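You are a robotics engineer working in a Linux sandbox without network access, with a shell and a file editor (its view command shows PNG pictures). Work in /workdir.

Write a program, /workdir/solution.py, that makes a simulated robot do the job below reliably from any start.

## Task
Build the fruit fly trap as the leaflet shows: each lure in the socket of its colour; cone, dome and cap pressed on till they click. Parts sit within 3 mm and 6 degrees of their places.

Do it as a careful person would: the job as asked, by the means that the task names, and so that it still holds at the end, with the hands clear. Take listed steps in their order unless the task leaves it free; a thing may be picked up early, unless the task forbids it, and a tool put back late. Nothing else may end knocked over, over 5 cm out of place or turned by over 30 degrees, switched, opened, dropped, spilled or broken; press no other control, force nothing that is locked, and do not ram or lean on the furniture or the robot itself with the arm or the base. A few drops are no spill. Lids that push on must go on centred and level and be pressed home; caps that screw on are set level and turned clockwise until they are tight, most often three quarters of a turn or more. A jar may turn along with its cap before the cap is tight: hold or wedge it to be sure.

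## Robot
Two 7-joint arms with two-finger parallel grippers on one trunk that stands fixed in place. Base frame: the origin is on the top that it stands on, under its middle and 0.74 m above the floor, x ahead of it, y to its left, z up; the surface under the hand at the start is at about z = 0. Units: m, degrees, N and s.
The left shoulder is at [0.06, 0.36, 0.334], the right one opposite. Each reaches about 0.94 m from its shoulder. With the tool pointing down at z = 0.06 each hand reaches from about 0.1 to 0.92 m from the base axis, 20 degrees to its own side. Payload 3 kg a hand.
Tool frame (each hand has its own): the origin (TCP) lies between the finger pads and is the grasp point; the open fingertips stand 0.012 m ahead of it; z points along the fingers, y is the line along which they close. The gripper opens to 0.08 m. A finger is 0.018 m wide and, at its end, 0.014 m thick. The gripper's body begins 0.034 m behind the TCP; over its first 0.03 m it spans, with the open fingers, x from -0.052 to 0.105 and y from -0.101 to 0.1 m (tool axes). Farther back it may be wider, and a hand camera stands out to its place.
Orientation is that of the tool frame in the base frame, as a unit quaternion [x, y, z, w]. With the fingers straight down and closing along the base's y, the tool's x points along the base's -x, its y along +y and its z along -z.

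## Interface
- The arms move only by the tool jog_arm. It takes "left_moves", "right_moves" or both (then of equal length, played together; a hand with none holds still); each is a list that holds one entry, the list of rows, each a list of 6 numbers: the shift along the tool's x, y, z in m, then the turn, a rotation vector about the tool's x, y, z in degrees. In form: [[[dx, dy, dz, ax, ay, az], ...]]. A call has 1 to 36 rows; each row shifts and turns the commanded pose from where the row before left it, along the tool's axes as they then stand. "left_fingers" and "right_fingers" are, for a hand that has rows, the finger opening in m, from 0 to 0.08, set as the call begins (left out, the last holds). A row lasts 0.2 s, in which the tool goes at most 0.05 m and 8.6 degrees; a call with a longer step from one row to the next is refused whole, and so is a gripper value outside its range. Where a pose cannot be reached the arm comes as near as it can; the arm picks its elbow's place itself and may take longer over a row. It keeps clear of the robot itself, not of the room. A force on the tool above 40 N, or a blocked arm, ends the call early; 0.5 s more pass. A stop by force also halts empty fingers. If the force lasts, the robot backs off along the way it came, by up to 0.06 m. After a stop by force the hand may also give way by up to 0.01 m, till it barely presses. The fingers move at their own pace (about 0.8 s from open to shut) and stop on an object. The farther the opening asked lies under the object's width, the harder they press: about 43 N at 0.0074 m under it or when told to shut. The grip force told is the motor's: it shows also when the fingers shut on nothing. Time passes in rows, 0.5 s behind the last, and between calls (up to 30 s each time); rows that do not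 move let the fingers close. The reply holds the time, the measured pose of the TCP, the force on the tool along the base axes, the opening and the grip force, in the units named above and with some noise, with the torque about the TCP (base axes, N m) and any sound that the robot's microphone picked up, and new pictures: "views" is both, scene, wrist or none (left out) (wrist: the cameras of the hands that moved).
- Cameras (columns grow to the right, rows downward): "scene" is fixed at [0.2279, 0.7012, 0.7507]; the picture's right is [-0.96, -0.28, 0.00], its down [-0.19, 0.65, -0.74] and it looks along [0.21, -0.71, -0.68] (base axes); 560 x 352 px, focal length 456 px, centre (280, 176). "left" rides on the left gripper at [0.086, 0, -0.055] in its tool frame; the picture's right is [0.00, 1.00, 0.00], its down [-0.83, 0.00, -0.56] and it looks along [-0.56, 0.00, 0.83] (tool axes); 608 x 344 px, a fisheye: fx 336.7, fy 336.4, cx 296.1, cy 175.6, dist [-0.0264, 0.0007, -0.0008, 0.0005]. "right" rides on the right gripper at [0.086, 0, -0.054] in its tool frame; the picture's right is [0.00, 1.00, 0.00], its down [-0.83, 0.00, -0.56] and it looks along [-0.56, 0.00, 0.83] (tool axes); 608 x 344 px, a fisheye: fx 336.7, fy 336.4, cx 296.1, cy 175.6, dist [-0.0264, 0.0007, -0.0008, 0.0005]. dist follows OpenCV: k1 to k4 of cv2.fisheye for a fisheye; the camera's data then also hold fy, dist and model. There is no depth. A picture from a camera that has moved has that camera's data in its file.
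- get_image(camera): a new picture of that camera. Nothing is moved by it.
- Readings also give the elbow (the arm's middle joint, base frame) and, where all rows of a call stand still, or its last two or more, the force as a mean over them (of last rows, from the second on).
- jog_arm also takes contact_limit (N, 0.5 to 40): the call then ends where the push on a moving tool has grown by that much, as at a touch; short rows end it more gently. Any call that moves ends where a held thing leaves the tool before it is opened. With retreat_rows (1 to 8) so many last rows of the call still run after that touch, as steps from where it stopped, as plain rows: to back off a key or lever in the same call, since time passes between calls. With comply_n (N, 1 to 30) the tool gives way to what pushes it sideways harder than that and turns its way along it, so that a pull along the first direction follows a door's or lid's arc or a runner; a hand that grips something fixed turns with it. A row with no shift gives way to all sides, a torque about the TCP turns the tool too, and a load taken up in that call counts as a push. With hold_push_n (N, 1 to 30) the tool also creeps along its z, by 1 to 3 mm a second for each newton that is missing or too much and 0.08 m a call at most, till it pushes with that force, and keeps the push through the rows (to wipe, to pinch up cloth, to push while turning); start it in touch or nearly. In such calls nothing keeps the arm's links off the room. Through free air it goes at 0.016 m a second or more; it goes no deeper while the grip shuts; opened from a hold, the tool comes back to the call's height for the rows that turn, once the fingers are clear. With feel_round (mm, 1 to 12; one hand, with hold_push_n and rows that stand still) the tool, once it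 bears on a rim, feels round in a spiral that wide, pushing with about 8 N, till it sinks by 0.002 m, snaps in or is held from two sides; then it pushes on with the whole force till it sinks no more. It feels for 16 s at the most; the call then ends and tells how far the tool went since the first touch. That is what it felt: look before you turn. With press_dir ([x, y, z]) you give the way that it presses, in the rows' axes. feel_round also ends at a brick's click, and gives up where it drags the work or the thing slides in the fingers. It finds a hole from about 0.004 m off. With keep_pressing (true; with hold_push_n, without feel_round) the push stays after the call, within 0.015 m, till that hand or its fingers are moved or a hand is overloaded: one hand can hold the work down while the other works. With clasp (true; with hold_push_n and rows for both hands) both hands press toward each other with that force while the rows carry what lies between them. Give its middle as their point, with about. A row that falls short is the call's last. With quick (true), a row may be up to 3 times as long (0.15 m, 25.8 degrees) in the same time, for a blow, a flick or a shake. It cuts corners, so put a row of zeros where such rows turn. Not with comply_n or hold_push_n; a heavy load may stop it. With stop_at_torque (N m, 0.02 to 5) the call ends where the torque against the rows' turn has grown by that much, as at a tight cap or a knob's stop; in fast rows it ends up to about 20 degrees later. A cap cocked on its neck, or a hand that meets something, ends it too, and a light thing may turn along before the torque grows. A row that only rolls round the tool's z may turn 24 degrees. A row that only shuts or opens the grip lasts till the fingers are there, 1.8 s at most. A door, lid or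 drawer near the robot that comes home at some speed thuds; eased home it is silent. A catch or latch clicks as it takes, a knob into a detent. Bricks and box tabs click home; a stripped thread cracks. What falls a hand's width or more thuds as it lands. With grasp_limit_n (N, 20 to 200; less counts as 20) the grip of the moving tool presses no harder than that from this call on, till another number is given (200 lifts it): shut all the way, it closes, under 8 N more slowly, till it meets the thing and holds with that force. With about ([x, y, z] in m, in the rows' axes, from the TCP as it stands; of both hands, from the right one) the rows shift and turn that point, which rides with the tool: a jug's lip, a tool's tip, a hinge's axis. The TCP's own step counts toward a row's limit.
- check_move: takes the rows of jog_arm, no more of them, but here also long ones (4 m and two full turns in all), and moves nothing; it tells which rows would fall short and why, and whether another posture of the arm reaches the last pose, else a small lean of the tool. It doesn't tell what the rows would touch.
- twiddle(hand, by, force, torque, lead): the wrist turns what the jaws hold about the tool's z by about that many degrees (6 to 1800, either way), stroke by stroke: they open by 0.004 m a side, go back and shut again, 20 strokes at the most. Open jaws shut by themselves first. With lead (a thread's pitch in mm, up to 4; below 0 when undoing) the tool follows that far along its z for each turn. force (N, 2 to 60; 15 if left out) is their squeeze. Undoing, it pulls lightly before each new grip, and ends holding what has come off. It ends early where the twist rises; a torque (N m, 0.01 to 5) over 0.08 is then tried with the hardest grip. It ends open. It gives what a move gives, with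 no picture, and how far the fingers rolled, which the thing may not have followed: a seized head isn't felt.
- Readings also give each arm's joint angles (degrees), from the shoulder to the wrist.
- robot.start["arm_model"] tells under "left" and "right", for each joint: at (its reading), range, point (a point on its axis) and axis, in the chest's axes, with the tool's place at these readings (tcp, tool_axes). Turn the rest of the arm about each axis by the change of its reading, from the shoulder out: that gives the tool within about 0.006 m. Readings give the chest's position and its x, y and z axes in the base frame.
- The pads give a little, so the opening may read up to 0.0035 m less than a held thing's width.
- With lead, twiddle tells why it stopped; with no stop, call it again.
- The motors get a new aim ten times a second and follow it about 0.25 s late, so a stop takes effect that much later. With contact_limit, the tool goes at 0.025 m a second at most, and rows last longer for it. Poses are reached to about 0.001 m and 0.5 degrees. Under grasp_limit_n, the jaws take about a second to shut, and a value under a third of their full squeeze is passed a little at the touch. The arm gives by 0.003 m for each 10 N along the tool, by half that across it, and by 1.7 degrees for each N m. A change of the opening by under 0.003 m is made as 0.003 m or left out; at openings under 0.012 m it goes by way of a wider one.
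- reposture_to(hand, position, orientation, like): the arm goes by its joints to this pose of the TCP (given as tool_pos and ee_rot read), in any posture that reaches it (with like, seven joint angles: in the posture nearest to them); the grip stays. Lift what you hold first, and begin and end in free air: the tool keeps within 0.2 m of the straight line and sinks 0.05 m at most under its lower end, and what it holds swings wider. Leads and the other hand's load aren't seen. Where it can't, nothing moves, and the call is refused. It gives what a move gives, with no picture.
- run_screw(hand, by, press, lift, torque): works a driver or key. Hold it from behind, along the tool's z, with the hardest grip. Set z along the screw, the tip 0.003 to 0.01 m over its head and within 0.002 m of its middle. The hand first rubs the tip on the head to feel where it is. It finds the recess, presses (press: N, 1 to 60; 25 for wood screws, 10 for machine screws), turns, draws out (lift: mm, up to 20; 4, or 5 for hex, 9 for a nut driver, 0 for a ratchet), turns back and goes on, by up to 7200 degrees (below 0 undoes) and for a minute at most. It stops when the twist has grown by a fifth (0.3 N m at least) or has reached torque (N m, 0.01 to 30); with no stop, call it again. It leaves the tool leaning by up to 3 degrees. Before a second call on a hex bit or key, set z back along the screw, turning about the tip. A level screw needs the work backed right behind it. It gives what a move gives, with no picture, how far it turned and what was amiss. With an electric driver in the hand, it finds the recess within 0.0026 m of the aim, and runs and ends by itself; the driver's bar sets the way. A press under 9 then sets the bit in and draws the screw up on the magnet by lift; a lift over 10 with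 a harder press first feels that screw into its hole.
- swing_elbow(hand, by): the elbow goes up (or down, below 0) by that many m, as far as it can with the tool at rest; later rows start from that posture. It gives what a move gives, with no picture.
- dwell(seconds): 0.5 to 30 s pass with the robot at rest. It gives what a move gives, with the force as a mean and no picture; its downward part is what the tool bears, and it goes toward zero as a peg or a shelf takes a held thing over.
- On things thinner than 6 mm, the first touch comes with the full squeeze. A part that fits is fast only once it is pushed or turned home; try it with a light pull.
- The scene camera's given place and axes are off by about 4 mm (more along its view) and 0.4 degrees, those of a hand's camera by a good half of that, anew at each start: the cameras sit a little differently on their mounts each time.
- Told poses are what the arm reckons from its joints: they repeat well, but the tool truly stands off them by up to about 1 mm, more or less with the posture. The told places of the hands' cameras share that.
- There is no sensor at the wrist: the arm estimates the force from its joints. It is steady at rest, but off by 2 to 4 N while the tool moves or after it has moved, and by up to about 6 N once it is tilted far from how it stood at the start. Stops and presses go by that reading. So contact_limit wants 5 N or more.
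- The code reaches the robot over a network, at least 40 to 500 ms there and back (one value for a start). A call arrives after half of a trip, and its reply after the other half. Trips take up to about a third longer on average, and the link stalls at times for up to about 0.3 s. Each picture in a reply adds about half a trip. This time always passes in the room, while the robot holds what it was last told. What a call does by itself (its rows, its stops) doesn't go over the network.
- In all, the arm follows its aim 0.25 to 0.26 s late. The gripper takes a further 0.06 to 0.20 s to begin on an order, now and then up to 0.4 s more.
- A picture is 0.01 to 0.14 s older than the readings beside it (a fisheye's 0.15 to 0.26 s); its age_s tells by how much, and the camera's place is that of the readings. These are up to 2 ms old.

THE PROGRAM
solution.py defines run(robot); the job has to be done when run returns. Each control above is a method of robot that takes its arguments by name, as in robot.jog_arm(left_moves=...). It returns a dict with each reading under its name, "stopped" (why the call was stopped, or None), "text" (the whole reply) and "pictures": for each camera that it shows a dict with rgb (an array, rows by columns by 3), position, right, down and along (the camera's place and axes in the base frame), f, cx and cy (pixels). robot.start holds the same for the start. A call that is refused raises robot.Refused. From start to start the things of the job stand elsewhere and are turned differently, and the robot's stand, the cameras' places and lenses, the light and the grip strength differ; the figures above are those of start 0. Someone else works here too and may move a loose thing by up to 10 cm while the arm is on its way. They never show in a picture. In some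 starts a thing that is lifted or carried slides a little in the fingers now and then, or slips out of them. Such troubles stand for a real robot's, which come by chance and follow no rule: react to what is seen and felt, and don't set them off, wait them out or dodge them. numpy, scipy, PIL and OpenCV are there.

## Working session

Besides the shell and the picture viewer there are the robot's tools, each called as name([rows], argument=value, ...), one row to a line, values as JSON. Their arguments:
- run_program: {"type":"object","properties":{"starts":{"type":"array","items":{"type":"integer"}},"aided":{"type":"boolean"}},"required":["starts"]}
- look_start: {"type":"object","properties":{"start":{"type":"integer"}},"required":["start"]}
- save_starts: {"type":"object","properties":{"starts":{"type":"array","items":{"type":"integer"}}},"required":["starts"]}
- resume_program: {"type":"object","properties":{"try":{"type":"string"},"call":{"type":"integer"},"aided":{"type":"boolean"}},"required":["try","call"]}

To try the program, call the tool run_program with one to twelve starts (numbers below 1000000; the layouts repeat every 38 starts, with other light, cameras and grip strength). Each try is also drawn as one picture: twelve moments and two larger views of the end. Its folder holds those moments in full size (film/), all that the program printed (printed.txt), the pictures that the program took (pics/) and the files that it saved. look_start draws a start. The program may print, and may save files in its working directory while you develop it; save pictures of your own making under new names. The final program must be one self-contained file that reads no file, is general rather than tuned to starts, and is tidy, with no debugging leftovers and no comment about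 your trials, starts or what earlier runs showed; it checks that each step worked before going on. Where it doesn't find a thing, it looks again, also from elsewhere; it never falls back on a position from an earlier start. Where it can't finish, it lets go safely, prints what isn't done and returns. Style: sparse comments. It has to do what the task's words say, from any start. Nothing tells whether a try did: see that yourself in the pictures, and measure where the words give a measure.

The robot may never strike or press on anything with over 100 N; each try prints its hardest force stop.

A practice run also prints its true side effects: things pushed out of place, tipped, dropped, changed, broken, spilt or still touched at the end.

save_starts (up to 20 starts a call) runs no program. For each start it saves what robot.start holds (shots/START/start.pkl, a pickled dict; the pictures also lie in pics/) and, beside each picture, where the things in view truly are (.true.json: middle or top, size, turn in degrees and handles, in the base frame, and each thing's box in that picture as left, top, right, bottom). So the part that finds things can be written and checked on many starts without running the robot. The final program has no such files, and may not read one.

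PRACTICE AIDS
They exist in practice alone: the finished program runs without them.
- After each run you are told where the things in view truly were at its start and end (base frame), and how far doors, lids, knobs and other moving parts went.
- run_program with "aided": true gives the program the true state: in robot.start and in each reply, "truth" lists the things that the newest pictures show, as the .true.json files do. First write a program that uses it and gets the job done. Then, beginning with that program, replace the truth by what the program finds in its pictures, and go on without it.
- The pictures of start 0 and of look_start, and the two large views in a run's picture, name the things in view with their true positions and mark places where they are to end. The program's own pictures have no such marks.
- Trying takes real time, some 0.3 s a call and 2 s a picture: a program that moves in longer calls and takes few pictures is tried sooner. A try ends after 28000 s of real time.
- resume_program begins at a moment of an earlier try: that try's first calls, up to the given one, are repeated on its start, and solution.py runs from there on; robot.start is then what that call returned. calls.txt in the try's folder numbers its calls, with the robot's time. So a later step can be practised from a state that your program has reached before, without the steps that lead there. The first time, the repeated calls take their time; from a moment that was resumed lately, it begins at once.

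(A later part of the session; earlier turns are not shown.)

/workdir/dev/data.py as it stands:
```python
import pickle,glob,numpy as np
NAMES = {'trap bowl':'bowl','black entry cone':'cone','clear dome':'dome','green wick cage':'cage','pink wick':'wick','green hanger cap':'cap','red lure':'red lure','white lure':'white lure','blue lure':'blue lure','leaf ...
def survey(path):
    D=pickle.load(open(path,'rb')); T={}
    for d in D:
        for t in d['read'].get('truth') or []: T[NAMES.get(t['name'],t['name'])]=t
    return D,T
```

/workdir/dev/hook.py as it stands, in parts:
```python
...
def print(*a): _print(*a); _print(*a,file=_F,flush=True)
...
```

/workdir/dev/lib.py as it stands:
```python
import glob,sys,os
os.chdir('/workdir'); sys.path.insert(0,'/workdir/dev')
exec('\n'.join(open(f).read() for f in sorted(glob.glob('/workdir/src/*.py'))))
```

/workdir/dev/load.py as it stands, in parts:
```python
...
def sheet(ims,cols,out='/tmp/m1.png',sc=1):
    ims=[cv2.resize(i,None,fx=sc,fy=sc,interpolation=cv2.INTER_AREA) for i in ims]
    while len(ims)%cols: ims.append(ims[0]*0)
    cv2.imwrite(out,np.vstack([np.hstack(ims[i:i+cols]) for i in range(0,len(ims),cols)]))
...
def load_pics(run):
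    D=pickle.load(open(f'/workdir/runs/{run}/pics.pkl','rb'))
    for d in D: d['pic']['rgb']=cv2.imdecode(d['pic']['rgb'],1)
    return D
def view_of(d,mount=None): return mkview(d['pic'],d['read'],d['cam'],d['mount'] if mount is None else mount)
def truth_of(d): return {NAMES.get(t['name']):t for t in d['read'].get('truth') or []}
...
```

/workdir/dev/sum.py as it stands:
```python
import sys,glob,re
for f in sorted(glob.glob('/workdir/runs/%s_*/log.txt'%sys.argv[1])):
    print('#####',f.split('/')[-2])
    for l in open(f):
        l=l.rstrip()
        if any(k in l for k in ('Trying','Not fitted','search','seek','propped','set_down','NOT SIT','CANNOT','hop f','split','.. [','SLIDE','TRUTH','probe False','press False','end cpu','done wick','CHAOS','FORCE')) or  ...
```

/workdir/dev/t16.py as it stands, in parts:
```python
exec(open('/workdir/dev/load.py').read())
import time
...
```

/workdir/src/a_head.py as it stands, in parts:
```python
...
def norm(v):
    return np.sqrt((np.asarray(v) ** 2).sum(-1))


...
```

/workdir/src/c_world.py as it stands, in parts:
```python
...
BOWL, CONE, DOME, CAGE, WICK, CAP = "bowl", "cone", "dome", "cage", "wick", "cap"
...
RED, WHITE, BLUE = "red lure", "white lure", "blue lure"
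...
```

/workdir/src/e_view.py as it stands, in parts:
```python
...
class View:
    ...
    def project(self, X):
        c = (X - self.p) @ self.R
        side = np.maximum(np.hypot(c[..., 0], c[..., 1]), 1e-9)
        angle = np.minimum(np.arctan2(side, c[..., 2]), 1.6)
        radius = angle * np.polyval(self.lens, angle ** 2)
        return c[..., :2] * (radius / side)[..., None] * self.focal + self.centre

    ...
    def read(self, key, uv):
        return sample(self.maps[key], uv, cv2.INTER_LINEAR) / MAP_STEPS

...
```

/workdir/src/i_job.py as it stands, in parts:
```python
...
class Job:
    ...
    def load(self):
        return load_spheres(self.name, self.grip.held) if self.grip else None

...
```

run_program(starts=[0,2,3,5,9,13,36,37], aided=true)

```text
start 0: the program ran to its end; ended at 872 s after 407 calls; force stops 0; side effects: none; picture: runs/023_start0/film.png
truly, at the start (base frame, m): trap bowl middle [0.255, 0.109, 0.024], turned 33.0 degrees; red lure middle [0.134, 0.248, 0.032], turned -21.0 degrees; white lure middle [0.39, 0.163, 0.032], turned 127.0 degrees; blue lure middle [0.46, 0.259, 0.032], turned -71.0 degrees; green wick cage middle [0.173, -0.271, 0.027], turned -40.0 degrees; pink wick middle [0.292, -0.267, 0.03], turned -176.0 degrees; black entry cone middle [0.45, 0.074, 0.015], turned 170.0 degrees; clear dome middle [0.265, -0.1, 0.054], turned -121.0 degrees; green hanger cap middle [0.429, -0.105, 0.028], turned -72.0 degrees; leaflet middle [0.659, 0.142, 0.133], turned -94.0 degrees
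truly, at the end (base frame, m): trap bowl middle [0.257, 0.106, 0.024], turned 33.0 degrees; red lure middle [0.235, 0.139, 0.036], turned 61.0 degrees; white lure middle [0.239, 0.07, 0.036], turned -131.0 degrees; blue lure middle [0.297, 0.108, 0.036], turned -123.0 degrees; green wick cage middle [0.256, 0.106, 0.133], turned -70.0 degrees; black entry cone middle [0.257, 0.106, 0.049], turned 133.0 degrees; clear dome middle [0.257, 0.106, 0.094], turned -73.0 degrees; green hanger cap middle [0.257, 0.106, 0.168], turned -22.0 degrees
Trying again: the red lure left the fingers.
Trying again: the red lure left the fingers.
Trying again: the cap left the fingers.
Trying again: the cap left the fingers.

start 2: the program ran to its end; ended at 477 s after 272 calls; force stops 0; side effects: none; picture: runs/023_start2/film.png
truly, at the start (base frame, m): trap bowl middle [0.214, -0.043, 0.024], turned 113.0 degrees; red lure middle [0.337, 0.042, 0.032], turned 110.0 degrees; white lure middle [0.439, 0.105, 0.032], turned -122.0 degrees; blue lure middle [0.49, 0.144, 0.032], turned 131.0 degrees; green wick cage middle [0.374, -0.083, 0.027], turned -2.0 degrees; pink wick middle [0.424, -0.091, 0.03], turned 37.0 degrees; clear dome middle [0.488, -0.284, 0.054], turned -71.0 degrees; green hanger cap middle [0.316, 0.153, 0.028], turned -79.0 degrees; leaflet middle [0.653, 0.072, 0.133], turned -84.0 degrees
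truly, at the end (base frame, m): trap bowl middle [0.214, -0.046, 0.024], turned 112.0 degrees; red lure middle [0.177, -0.061, 0.036], turned 80.0 degrees; white lure middle [0.246, -0.07, 0.036], turned -126.0 degrees; blue lure middle [0.219, -0.006, 0.036], turned 67.0 degrees; green wick cage middle [0.214, -0.046, 0.133], turned -28.0 degrees; pink wick middle [0.077, -0.098, 0.01], turned 107.0 degrees; black entry cone middle [0.214, -0.046, 0.049], turned 15.0 degrees; clear dome middle [0.214, -0.046, 0.094], turned -65.0 degrees; green hanger cap middle [0.316, 0.153, 0.028], turned -79.0 degrees
Trying again: the white lure left the fingers.
Trying again: the dome left the fingers.
Trying again: the wick left the fingers.
Not fitted: wick, cap, because no hand can get at the wick.

start 3: the program ran to its end; ended at 542 s after 294 calls; force stops 0; side effects: none; picture: runs/023_start3/film.png
truly, at the start (base frame, m): trap bowl middle [0.153, 0.135, 0.024], turned 85.0 degrees; red lure middle [0.462, 0.106, 0.032], turned -55.0 degrees; white lure middle [0.4, 0.259, 0.032], turned 147.0 degrees; blue lure middle [0.339, 0.368, 0.032], turned 8.0 degrees; green wick cage middle [0.276, -0.201, 0.027], turned 178.0 degrees; pink wick middle [0.274, -0.251, 0.03], turned 47.0 degrees; black entry cone middle [0.314, 0.286, 0.015], turned -176.0 degrees; clear dome middle [0.311, -0.038, 0.054], turned 162.0 degrees; green hanger cap middle [0.341, 0.105, 0.028], turned 7.0 degrees; leaflet middle [0.641, 0.338, 0.133], turned -80.0 degrees
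truly, at the end (base frame, m): trap bowl middle [0.152, 0.133, 0.024], turned 84.0 degrees; red lure middle [0.112, 0.137, 0.036], turned -57.0 degrees; white lure middle [0.168, 0.097, 0.036], turned 23.0 degrees; blue lure middle [0.175, 0.166, 0.036], turned -95.0 degrees; green wick cage middle [0.152, 0.134, 0.133], turned -91.0 degrees; pink wick middle [0.091, 0.204, 0.01], turned 49.0 degrees; black entry cone middle [0.152, 0.133, 0.049], turned 158.0 degrees; clear dome middle [0.152, 0.133, 0.094], turned -126.0 degrees; green hanger cap middle [0.341, 0.105, 0.028], turned 7.0 degrees
Trying again: the cage left the fingers.
Trying again: the wick left the fingers.
Not fitted: wick, cap, because no hand can get at the wick.

start 5: the program ran to its end; ended at 438 s after 167 calls; force stops 0; side effects: none; picture: runs/023_start5/film.png
truly, at the start (base frame, m): trap bowl middle [0.227, 0.009, 0.024], turned 132.0 degrees; red lure middle [0.295, -0.135, 0.032], turned 159.0 degrees; white lure middle [0.37, 0.348, 0.032], turned 119.0 degrees; blue lure middle [0.392, -0.046, 0.032], turned 35.0 degrees; green wick cage middle [0.486, -0.351, 0.027], turned 110.0 degrees; pink wick middle [0.298, -0.336, 0.03], turned 147.0 degrees; black entry cone middle [0.384, 0.184, 0.015], turned -67.0 degrees; clear dome middle [0.373, -0.231, 0.054], turned 3.0 degrees; green hanger cap middle [0.386, 0.088, 0.028], turned -144.0 degrees; leaflet middle [0.645, -0.002, 0.133], turned -89.0 degrees
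truly, at the end (base frame, m): trap bowl middle [0.227, 0.009, 0.024], turned 132.0 degrees; red lure middle [0.295, -0.135, 0.032], turned 159.0 degrees; white lure middle [0.37, 0.348, 0.032], turned 119.0 degrees; blue lure middle [0.392, -0.046, 0.032], turned 35.0 degrees; green wick cage middle [0.486, -0.351, 0.027], turned 110.0 degrees; pink wick middle [0.298, -0.336, 0.03], turned 147.0 degrees; black entry cone middle [0.238, -0.027, 0.019], turned -10.0 degrees; clear dome middle [0.373, -0.231, 0.054], turned 3.0 degrees; green hanger cap middle [0.386, 0.088, 0.028], turned -144.0 degrees
Trying again: the cone left the fingers.
Not fitted: cone, red lure, white lure, blue lure, dome, cage, wick, cap, because the cone is nowhere to be seen.

start 9: the program ran to its end; ended at 369 s after 158 calls; force stops 0; side effects: none; picture: runs/023_start9/film.png
truly, at the start (base frame, m): trap bowl middle [0.166, 0.032, 0.024], turned 46.0 degrees; red lure middle [0.179, 0.407, 0.032], turned 60.0 degrees; white lure middle [0.351, 0.599, 0.032], turned 37.0 degrees; blue lure middle [0.331, 0.34, 0.032], turned 46.0 degrees; green wick cage middle [0.157, -0.207, 0.027], turned 44.0 degrees; pink wick middle [0.239, -0.177, 0.03], turned -33.0 degrees; black entry cone middle [0.41, 0.124, 0.015], turned -3.0 degrees; clear dome middle [0.436, -0.076, 0.054], turned -147.0 degrees; green hanger cap middle [0.32, 0.272, 0.028], turned -119.0 degrees; leaflet middle [0.564, 0.279, 0.133], turned -93.0 degrees
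truly, at the end (base frame, m): trap bowl middle [0.167, 0.032, 0.024], turned 46.0 degrees; red lure middle [0.179, 0.407, 0.032], turned 60.0 degrees; white lure middle [0.351, 0.599, 0.032], turned 37.0 degrees; blue lure middle [0.331, 0.34, 0.032], turned 46.0 degrees; green wick cage middle [0.157, -0.207, 0.027], turned 44.0 degrees; pink wick middle [0.239, -0.177, 0.03], turned -33.0 degrees; black entry cone middle [0.195, 0.004, 0.019], turned 162.0 degrees; clear dome middle [0.6, -0.159, 0.054], turned -139.0 degrees; green hanger cap middle [0.32, 0.272, 0.028], turned -119.0 degrees
Trying again: the cone left the fingers.
Trying again: the cone left the fingers.
Not fitted: cone, red lure, white lure, blue lure, dome, cage, wick, cap, because no hand can get at the cone.

start 13: the program ran to its end; ended at 679 s after 277 calls; force stops 0; side effects: none; picture: runs/023_start13/film.png
truly, at the start (base frame, m): trap bowl middle [0.175, -0.077, 0.024], turned -68.0 degrees; red lure middle [0.463, 0.115, 0.032], turned 16.0 degrees; white lure middle [0.172, 0.095, 0.032], turned 27.0 degrees; blue lure middle [0.371, 0.179, 0.032], turned -155.0 degrees; green wick cage middle [0.44, -0.28, 0.027], turned 132.0 degrees; pink wick middle [0.343, -0.113, 0.03], turned -28.0 degrees; black entry cone middle [0.435, 0.042, 0.015], turned -143.0 degrees; clear dome middle [0.217, -0.448, 0.054], turned 4.0 degrees; green hanger cap middle [0.321, -0.008, 0.028], turned 33.0 degrees; leaflet middle [0.643, 0.014, 0.133], turned -86.0 degrees
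truly, at the end (base frame, m): trap bowl middle [0.175, -0.078, 0.024], turned -67.0 degrees; red lure middle [0.212, -0.063, 0.036], turned 48.0 degrees; white lure middle [0.143, -0.053, 0.036], turned 31.0 degrees; blue lure middle [0.17, -0.118, 0.036], turned -90.0 degrees; green wick cage middle [0.457, -0.3, 0.027], turned 137.0 degrees; pink wick middle [0.402, -0.105, 0.01], turned -88.0 degrees; black entry cone middle [0.175, -0.078, 0.049], turned -150.0 degrees; clear dome middle [0.415, -0.2, 0.051], turned 47.0 degrees; green hanger cap middle [0.321, -0.008, 0.028], turned 33.0 degrees
Trying again: the dome left the fingers.
Not fitted: dome, cage, wick, cap, because the dome is nowhere to be seen.

start 36: the program ran to its end; ended at 206 s after 91 calls; force stops 0; side effects: none; picture: runs/023_start36/film.png
truly, at the start (base frame, m): trap bowl middle [0.312, 0.235, 0.024], turned 112.0 degrees; red lure middle [0.44, 0.225, 0.032], turned 87.0 degrees; white lure middle [0.3, 0.464, 0.032], turned 114.0 degrees; blue lure middle [0.491, 0.067, 0.032], turned 110.0 degrees; green wick cage middle [0.103, -0.227, 0.027], turned 21.0 degrees; pink wick middle [0.376, 0.065, 0.03], turned 152.0 degrees; black entry cone middle [0.393, 0.0, 0.015], turned 149.0 degrees; clear dome middle [0.391, -0.166, 0.054], turned -61.0 degrees; green hanger cap middle [0.126, 0.117, 0.028], turned 21.0 degrees; leaflet middle [0.591, 0.339, 0.133], turned -93.0 degrees
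truly, at the end (base frame, m): trap bowl middle [0.312, 0.235, 0.024], turned 112.0 degrees; red lure middle [0.482, -0.38, 0.032], turned -10.0 degrees; white lure middle [0.3, 0.464, 0.032], turned 114.0 degrees; blue lure middle [0.491, 0.067, 0.032], turned 110.0 degrees; green wick cage middle [0.103, -0.227, 0.027], turned 21.0 degrees; pink wick middle [0.281, 0.019, 0.03], turned 154.0 degrees; black entry cone middle [0.305, 0.196, 0.019], turned 96.0 degrees; clear dome middle [0.391, -0.166, 0.054], turned -61.0 degrees; green hanger cap middle [0.126, 0.117, 0.028], turned 21.0 degrees
Trying again: the cone left the fingers.
Not fitted: cone, red lure, white lure, blue lure, dome, cage, wick, cap, because no hand can get at the cone.

start 37: the program ran to its end; ended at 229 s after 102 calls; force stops 0; side effects: none; picture: runs/023_start37/film.png
truly, at the start (base frame, m): trap bowl middle [0.226, -0.054, 0.024], turned 31.0 degrees; red lure middle [0.496, 0.172, 0.032], turned 10.0 degrees; white lure middle [0.219, 0.226, 0.032], turned 159.0 degrees; blue lure middle [0.272, 0.105, 0.032], turned -58.0 degrees; green wick cage middle [0.228, -0.282, 0.027], turned 37.0 degrees; pink wick middle [0.342, -0.289, 0.03], turned -36.0 degrees; black entry cone middle [0.461, 0.032, 0.015], turned 61.0 degrees; clear dome middle [0.58, -0.274, 0.054], turned 55.0 degrees; green hanger cap middle [0.414, -0.166, 0.028], turned 146.0 degrees; leaflet middle [0.655, 0.067, 0.133], turned -92.0 degrees
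truly, at the end (base frame, m): trap bowl middle [0.226, -0.054, 0.024], turned 31.0 degrees; red lure middle [0.199, -0.048, 0.024], turned -40.0 degrees; white lure middle [0.219, 0.226, 0.032], turned 159.0 degrees; blue lure middle [0.272, 0.105, 0.032], turned -58.0 degrees; green wick cage middle [0.228, -0.282, 0.027], turned 37.0 degrees; pink wick middle [0.342, -0.289, 0.03], turned -36.0 degrees; black entry cone middle [0.226, -0.054, 0.049], turned 95.0 degrees; clear dome middle [0.58, -0.274, 0.054], turned 55.0 degrees; green hanger cap middle [0.414, -0.166, 0.028], turned 146.0 degrees
Trying again: the red lure left the fingers.
Not fitted: red lure, white lure, blue lure, dome, cage, wick, cap, because no hand can get at the red lure.
```

```bash
cd /workdir; python dev/sum.py 023 | grep -v "probe False\|split\|TRUTH\|done wick" | awk '/seek|propped/{c++; if(c>7) next} !/seek|propped/{c=0} {print}' | cut -c1-150 | head -230
```

```text
##### 023_start0
[74 166] CHAOS red lure [ 0.012 -0.041  0.011]
[75 167]    SLIDE red lure insert after 10.2 s [-4.5, 114.9, 139.5] w 0.0249
Trying again: the red lure left the fingers.
[75 167] search red lure
[80 177]    seek red lure 2 0.90 [0.083 0.089 0.008] [0.88 0.48 0.02] err [-0.2, -0.5, 0.4] tilt 89/89.0
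[80 177] === pick red lure right pitch -72 cost 3.5 lean 89 at [0.111 0.104 0.008]
[88 198] set_down [ 0.509 -0.232  0.008] [ 0.97 -0.26  0.02]
[96 216] === pick red lure right pitch 72 cost 0.2 lean 89 at [ 0.54  -0.238  0.008]
[104 236] set_down [ 0.54 -0.24  0.  ] [0. 0. 1.]
[121 273]    SLIDE red lure aim after 3.1 s [-18.3, 36.1, 125.1] w 0.0
[121 273]    .. ['stopped (right hand): the held thing left the tool; the commanded pose is now the measured one']
[121 273]    hop failed 2
Trying again: the red lure left the fingers.
[121 273] search red lure
[126 285]    seek red lure 2 0.92 [0.395 0.066 0.008] [-0.43  0.9   0.02] err [-0.5, -0.1, 0.4] tilt 89/89.0
[134 304] set_down [ 0.54 -0.24  0.  ] [0. 0. 1.]
[142 321] === pick red lure right pitch E cost 0.2 lean 89 at [0.382 0.095 0.008]
[150 340] set_down [ 0.592 -0.411  0.008] [0.26 0.97 0.02]
[158 357] === pick red lure right pitch -48 cost 1.1 lean 89 at [ 0.601 -0.381  0.008]
[167 376] set_down [ 0.6  -0.38  0.  ] [0. 0. 1.]
[320 680] CHAOS cap [0.027 0.029 0.039]
[321 682]    SLIDE cap insert after 11.4 s [28.1, -96.6, 240.9] w 0.0549
[321 682]    .. ['heard: thud']
Trying again: the cap left the fingers.
[321 682] search cap
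[325 689]    seek cap 2 0.87 [0.348 0.258 0.024] [-0.17 -0.99  0.  ] err [-1.0, -1.3, 0.4] tilt 90/90.0
[325 689] === pick cap right pitch 96 cost 2.9 lean 90 at [0.345 0.24  0.024]
[329 705]    seek cap 1 0.78 [0.346 0.26  0.024] [-0.12 -0.99  0.  ] err [-1.6, 0.4, 0.4] tilt 90/90.0
[335 716] set_down [0.425 0.191 0.014] [-0.29  0.51  0.81]
[337 721]    SLIDE cap set_down after 4.7 s [-103.3, 71.6, -41.9] w 0.0
[337 721]    .. ['stopped (right hand): the held thing left the tool; the commanded pose is now the measured one']
[337 721]    hop failed 2
Trying again: the cap left the fingers.
[337 721] search cap
[343 734]    seek cap 2 0.86 [0.555 0.193 0.041] [-0.73 -0.17 -0.66] err [-1.7, -0.3, 1.1] tilt 139/131.0
[343 734] === pick cap right pitch 120 cost 0.3 lean 131 at [0.542 0.19  0.029]
[345 742]    seek cap 1 0.60 [0.553 0.193 0.041] [-0.74 -0.13 -0.66] err [-3.8, 0.8, 1.1] tilt 139/131.0
[351 754] set_down [ 0.396 -0.091  0.024] [-0.87 -0.5   0.  ]
[358 768]    seek cap 1 0.85 [ 0.398 -0.092  0.024] [-0.87 -0.49  0.  ] err [-0.1, 0.5, 0.4] tilt 90/90.0
[358 768] === pick cap left pitch -48 cost 2.2 lean 90 at [ 0.382 -0.101  0.024]
[363 785]    seek cap 1 0.83 [ 0.398 -0.092  0.024] [-0.87 -0.49  0.  ] err [0.6, -0.2, 0.4] tilt 90/90.0
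[369 796] set_down [ 0.384 -0.1    0.005] [-0.21  0.    0.98]
[407 872] end cpu 68
##### 023_start13
[162 298] CHAOS dome [ 0.026 -0.004  0.011]
[163 300]    SLIDE dome insert after 13.7 s [-170.5, -159.5, 4.0] w 0.0554
Trying again: the dome left the fingers.
[163 300] search dome
[167 308]    seek dome 2 0.39 [ 0.429 -0.246  0.066] [-0.48  0.88 -0.02] err [-11.7, 1.3, 13.8] tilt 132/91.0
[169 313]    seek dome 3 0.39 [ 0.429 -0.246  0.066] [-0.48  0.88 -0.02] err [-11.7, 1.3, 13.8] tilt 132/91.0
[169 313]    propped dome 3 0.22 [ 0.073 -0.224  0.215] [-0.74  0.25 -0.63] err [-382.3, -11.0, 130.1] tilt 132/128.8
[171 322]    seek dome 4 0.44 [ 0.434 -0.241  0.066] [-0.63  0.77 -0.02] err [-15.5, 1.0, 13.8] tilt 132/91.0
[171 322]    propped dome 4 0.22 [ 0.075 -0.225  0.217] [-0.74  0.25 -0.63] err [-380.2, -11.4, 131.8] tilt 132/128.8
[173 333]    seek dome 5 0.39 [ 0.43  -0.251  0.066] [-0.41  0.91 -0.02] err [-7.2, -1.9, 13.8] tilt 132/91.0
[173 333]    propped dome 5 0.21 [ 0.074 -0.226  0.216] [-0.74  0.25 -0.63] err [-380.6, -12.2, 131.3] tilt 132/129.0
Not fitted: dome, cage, wick, cap, because the dome is nowhere to be seen.
[277 679] end cpu 150
##### 023_start2
[93 179] CHAOS white lure [-0.025  0.019  0.032]
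[94 180]    SLIDE white lure insert after 7.2 s [-158.8, -13.0, 114.1] w 0.0252
Trying again: the white lure left the fingers.
[94 180] search white lure
[99 188]    seek white lure 2 0.91 [ 0.316 -0.163  0.008] [0.42 0.91 0.02] err [-0.5, -1.0, 0.4] tilt 89/89.0
[99 188] === pick white lure left pitch 108 cost 1.7 lean 89 at [ 0.33  -0.134  0.008]
[107 203] set_down [0.471 0.372 0.008] [-0.97  0.26  0.02]
[115 217] === pick white lure left pitch -48 cost 5.3 lean 89 at [0.44  0.378 0.008]
[123 234] set_down [0.44 0.38 0.  ] [0. 0. 1.]
[171 317]    SLIDE blue lure aim after 17.0 s [-0.3, 0.4, 3.0] w 0.0161
[196 356]    .. ['stopped in row 4 (left hand): the held thing left the tool; the commanded pose is now the measured one']
Trying again: the dome left the fingers.
[196 356] search dome
[201 363]    seek dome 2 0.80 [ 0.489 -0.29   0.   ] [0. 0. 1.] err [-0.5, -1.5, 0.0] tilt 0/0.0
[264 464] CHAOS wick [-0.005  0.014  0.028]
[265 465]    SLIDE wick insert after 8.5 s [48.3, -141.6, 237.2] w 0.0256
[265 465]    .. ['heard: thud']
Trying again: the wick left the fingers.
[265 465] search wick
[269 472]    seek wick 2 0.83 [ 0.047 -0.108  0.01 ] [0.96 0.28 0.  ] err [-0.9, -1.2, 0.1] tilt 90/90.0
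Not fitted: wick, cap, because no hand can get at the wick.
[271 477] end cpu 43
##### 023_start3
[167 293] CHAOS cage [ 0.039 -0.009  0.022]
[168 295]    SLIDE cage insert after 9.1 s [-133.1, -10.7, 186.2] w 0.045
[168 295]    .. ['heard: thud']
Trying again: the cage left the fingers.
[168 295] search cage
[172 301]    seek cage 2 0.62 [0.257 0.112 0.015] [ 0.99 -0.12  0.1 ] err [4.4, -0.6, 0.6] tilt 83/84.0
[172 301] === pick cage right pitch 96 cost 0.6 lean 84 at [0.283 0.108 0.018]
[180 316] set_down [0.48  0.007 0.015] [-0.   -0.99  0.1 ]
[188 330] === pick cage right pitch 60 cost 0.8 lean 84 at [ 0.478 -0.018  0.018]
[197 346] set_down [ 0.48 -0.02  0.  ] [0. 0. 1.]
[244 426] CHAOS wick [-0.032  0.036  0.029]
[245 427]    SLIDE wick insert after 9.3 s [-5.1, 3.6, 242.4] w 0.0252
[245 427]    .. ['heard: thud']
Trying again: the wick left the fingers.
[245 427] search wick
[249 434]    seek wick 2 0.00 [0. 0. 0.] [0. 0. 1.] err [-91.0, -204.0, 20.0] tilt 90/0.0
[251 442]    seek wick 3 0.19 [0.048 0.235 0.01 ] [ 0.85 -0.53  0.  ] err [-17.7, 15.3, 0.1] tilt 90/90.0
[251 442]   NOT SITTING wick 0.00
[251 442]    propped wick 3 0.47 [ 0.053  0.226 -0.01 ] [ 0.68 -0.23  0.7 ] err [-17.2, 14.6, 0.5] tilt 90/45.9
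[253 446]    seek wick 4 0.31 [0.098 0.198 0.01 ] [-0.76  0.65  0.  ] err [-15.7, 13.5, 0.1] tilt 90/90.0
[253 446]   NOT SITTING wick 0.00
[253 446]    propped wick 4 0.33 [0.097 0.211 0.036] [-0.67  0.22 -0.7 ] err [-13.8, 13.8, 4.6] tilt 90/134.7
[258 459]    seek wick 5 0.31 [0.098 0.198 0.01 ] [-0.76  0.65  0.  ] err [-15.7, 13.5, 0.1] tilt 90/90.0
[258 459]   NOT SITTING wick 0.00
[258 459]    propped wick 5 0.33 [ 0.058  0.224 -0.006] [ 0.67 -0.22  0.7 ] err [-13.2, 13.7, 5.2] tilt 90/45.2
[260 464]    seek wick 6 0.22 [0.059 0.217 0.01 ] [1.   0.09 0.  ] err [-1.8, 16.0, 0.1] tilt 90/90.0
[260 464]   NOT SITTING wick 0.00
[260 464]    propped wick 5 0.31 [0.076 0.211 0.021] [-0.25  0.58 -0.77] err [-22.6, 24.9, -11.7] tilt 90/140.7
[262 469]    seek wick 7 0.22 [0.059 0.217 0.01 ] [1.   0.09 0.  ] err [-1.8, 16.0, 0.1] tilt 90/90.0
[262 469]   NOT SITTING wick 0.00
[262 469]    propped wick 5 0.31 [ 0.061  0.246 -0.025] [ 0.25 -0.58  0.78] err [-22.5, 24.8, -11.8] tilt 90/39.1
[264 474]    seek wick 8 0.22 [0.06  0.218 0.01 ] [1.   0.09 0.  ] err [-1.6, 16.3, 0.1] tilt 90/90.0
[264 474]   NOT SITTING wick 0.00
[264 474]    propped wick 5 0.29 [ 0.062  0.245 -0.025] [ 0.24 -0.57  0.79] err [-22.0, 23.8, -11.7] tilt 90/38.0
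[278 504]    seek wick 15 0.22 [0.06  0.218 0.01 ] [1.   0.09 0.  ] err [-1.6, 16.3, 0.1] tilt 90/90.0
[278 504]   NOT SITTING wick 0.00
[278 504]    propped wick 5 0.30 [0.076 0.211 0.022] [-0.24  0.57 -0.78] err [-22.1, 24.2, -11.7] tilt 90/141.4
[293 536]    seek wick 22 0.80 [0.111 0.183 0.01 ] [-0.73  0.69  0.  ] err [-1.6, -0.6, 0.1] tilt 90/90.0
Not fitted: wick, cap, because no hand can get at the wick.
[294 542] end cpu 58
##### 023_start36
[48 115] CHAOS cone [ 0.005 -0.034  0.037]
[49 116]    SLIDE cone insert after 10.9 s [-7.9, -10.6, 113.5] w 0.0452
Trying again: the cone left the fingers.
[49 116] search cone
[55 127]    seek cone 2 0.00 [0. 0. 0.] [0. 0. 1.] err [-305.0, -196.0, -4.0] tilt 180/0.0
[58 134]    seek cone 3 0.00 [0. 0. 0.] [0. 0. 1.] err [-305.0, -196.0, -4.0] tilt 180/0.0
[58 134]    propped cone 3 0.64 [0.305 0.194 0.014] [0.01 0.21 0.98] err [-0.2, 0.7, 9.7] tilt 180/12.0
[66 151] set_down [ 0.48 -0.38  0.  ] [0. 0. 1.]
[82 188] set_down [0.28 0.02 0.  ] [0. 0. 1.]
Not fitted: cone, red lure, white lure, blue lure, dome, cage, wick, cap, because no hand can get at the cone.
[91 206] end cpu 32
##### 023_start37
[88 197] CHAOS red lure [ 0.007 -0.003  0.018]
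[89 199]    SLIDE red lure insert after 12.0 s [10.9, 24.9, 113.9] w 0.0252
Trying again: the red lure left the fingers.
[89 199] search red lure
[94 208]    seek red lure 2 0.00 [0. 0. 0.] [0. 0. 1.] err [-199.0, 48.0, 8.0] tilt 113/0.0
[96 212]    seek red lure 3 0.00 [0. 0. 0.] [0. 0. 1.] err [-199.0, 48.0, 8.0] tilt 113/0.0
[98 218]    seek red lure 4 0.43 [ 0.212 -0.025  0.008] [-0.57 -0.82  0.02] err [-5.0, -3.0, -15.6] tilt 113/89.0
[100 223]    seek red lure 5 0.63 [ 0.224 -0.026  0.008] [-0.71 -0.7   0.02] err [2.4, -0.9, -15.6] tilt 113/89.0
Not fitted: red lure, white lure, blue lure, dome, cage, wick, cap, because no hand can get at the red lure.
[102 229] end cpu 28
##### 023_start5
[48 110] CHAOS cone [ 0.003 -0.012  0.014]
[49 111]    SLIDE cone insert after 9.9 s [15.8, 20.8, 89.5] w 0.0451
Trying again: the cone left the fingers.
[49 111] search cone
[54 119]    seek cone 2 0.49 [-0.086 -0.207  0.023] [-0.05 -0.86 -0.5 ] err [-324.7, -193.1, -3.8] tilt 119/120.0
[57 125]    seek cone 3 0.60 [0.059 0.024 0.023] [ 0.04 -0.87 -0.5 ] err [-178.5, 37.8, -3.8] tilt 119/120.0
[57 125]    propped cone 3 0.47 [ 0.239 -0.023  0.007] [-0.26  0.13  0.96] err [-3.1, 5.9, 2.2] tilt 119/17.1
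[60 133]    seek cone 4 0.53 [0.061 0.019 0.023] [-0.11 -0.86 -0.5 ] err [-178.7, 33.1, -3.8] tilt 119/120.0
[60 133]    propped cone 4 0.49 [ 0.237 -0.017  0.012] [ 0.01 -0.25  0.97] err [-1.2, 6.6, 7.8] tilt 119/14.8
[62 140]    seek cone 5 0.51 [0.051 0.011 0.   ] [0. 0. 1.] err [-187.1, 37.8, -4.0] tilt 119/0.0
[62 140]    propped cone 5 0.44 [ 0.237 -0.017  0.014] [ 0.02 -0.19  0.98] err [-1.1, 7.1, 10.1] tilt 119/11.0
Not fitted: cone, red lure, white lure, blue lure, dome, cage, wick, cap, because the cone is nowhere to be seen.
[167 438] end cpu 107
##### 023_start9
[43 106]    SLIDE cone aim after 3.4 s [-4.3, 42.4, 94.9] w 0.0
[43 106]    .. ['heard: thud', 'stopped (right hand): the held thing left the tool; the commanded pose is now the measured one']
[43 106]    hop failed 2
Trying again: the cone left the fingers.
[43 106] search cone
[48 116]    seek cone 2 0.69 [0.288 0.129 0.023] [-0.41  0.76 -0.5 ] err [-4.6, 5.7, -1.8] tilt 176/120.0
[48 116] === pick cone right pitch 96 cost 6.5 lean 120 at [0.281 0.141 0.015]
[50 126]    seek cone 1 0.44 [0.281 0.133 0.023] [ 0.83 -0.23 -0.5 ] err [8.0, -5.8, -1.8] tilt 176/120.0
[56 136] set_down [0.323 0.03  0.013] [-0.18 -0.67  0.72]
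[64 154]    seek cone 1 0.60 [0.338 0.016 0.023] [-0.57  0.65 -0.5 ] err [0.4, 7.8, 0.2] tilt 118/120.0
[64 154] === pick cone left pitch 96 cost 2.5 lean 120 at [0.329 0.026 0.015]
[70 172]    seek cone 1 0.59 [0.32  0.029 0.023] [ 0.86 -0.09 -0.5 ] err [3.7, 9.2, 0.2] tilt 118/120.0
[70 172] === pick cone right pitch -120 cost 0.3 lean 120 at [0.333 0.027 0.015]
[76 190]    seek cone 1 0.70 [0.335 0.03  0.023] [-0.35 -0.79 -0.5 ] err [1.1, 0.1, 0.2] tilt 118/120.0
[87 215] set_down [ 0.6  -0.16  0.  ] [0. 0. 1.]
[94 229] === pick cone right pitch -144 cost 0.5 lean 120 at [0.33  0.018 0.015]
[99 247]    seek cone 1 0.78 [0.335 0.028 0.023] [-0.57 -0.65 -0.5 ] err [-2.2, 0.6, 0.2] tilt 118/120.0
[105 257] set_down [ 0.493 -0.383  0.023] [-0.84  0.22 -0.5 ]
[113 274]    seek cone 1 0.73 [ 0.493 -0.383  0.023] [-0.82  0.29 -0.5 ] err [0.0, 0.3, 0.2] tilt 118/120.0
[113 274] === pick cone right pitch 96 cost 2.5 lean 120 at [ 0.481 -0.38   0.015]
[116 287]    seek cone 1 0.84 [ 0.495 -0.382  0.023] [-0.83  0.25 -0.5 ] err [1.8, 0.4, 0.2] tilt 118/120.0
[122 297] set_down [ 0.489 -0.375  0.013] [-0.6  -0.35  0.72]
[130 313]    seek cone 1 0.83 [ 0.499 -0.373  0.   ] [0. 0. 1.] err [0.0, -0.2, 0.0] tilt 0/0.0
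[146 340] CHAOS cone [ 0.004 -0.005  0.035]
[147 341]    SLIDE cone insert after 13.2 s [4.5, 32.3, 110.7] w 0.0444
Trying again: the cone left the fingers.
[147 341] search cone
[153 352]    seek cone 2 0.00 [0. 0. 0.] [0. 0. 1.] err [-195.0, -4.0, -4.0] tilt 119/0.0
[156 362]    seek cone 3 0.00 [0. 0. 0.] [0. 0. 1.] err [-195.0, -4.0, -4.0] tilt 119/0.0
[156 362]    propped cone 3 0.63 [0.203 0.009 0.023] [-0.45  0.48  0.75] err [1.4, 12.4, 15.2] tilt 119/41.5
Not fitted: cone, red lure, white lure, blue lure, dome, cage, wick, cap, because no hand can get at the cone.
[158 369] end cpu 51
```

```bash
cd /workdir; cat > /tmp/a.py <<'EOF'
exec(open('/workdir/dev/load.py').read())
ims=[]
for run,ns,name in [('023_start5',(54,57,60),CONE),('023_start9',(153,156),CONE),('023_start36',(55,58),CONE),('023_start37',(96,98,100),RED),('023_start13',(167,171),DOME),('023_start9',(48,50,64,70),CONE),('023_start2',(269,),WICK),('023_start3',(251,253,293),WICK)]:
    D={d['n']:d for d in load_pics(run)}
    for n in ns:
        d=D[n]; v=view_of(d); t=truth_of(d).get(name)
        if not t: print('no',run,n); continue
        X=np.array(t['centre']); c=v.project(X); half=(.075 if name!=DOME else .12)*v.focal[0]/norm(X-v.p); z=150/half
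        im=cv2.warpAffine(np.clip(v.rgb[:,:,::-1]*1.4,0,255).astype(np.uint8),np.array([[z,0,150-z*c[0]],[0,z,150-z*c[1]]]),(300,300),flags=cv2.INTER_CUBIC)[::-1,::-1].copy()
        cv2.putText(im,'%s %d t%d'%(run[9:],n,t['tilt']),(3,15),0,.5,(255,255,255)); ims.append(im)
sheet(ims,5)
EOF
python /tmp/a.py
```

```text
no 023_start9 48
no 023_start9 50
```

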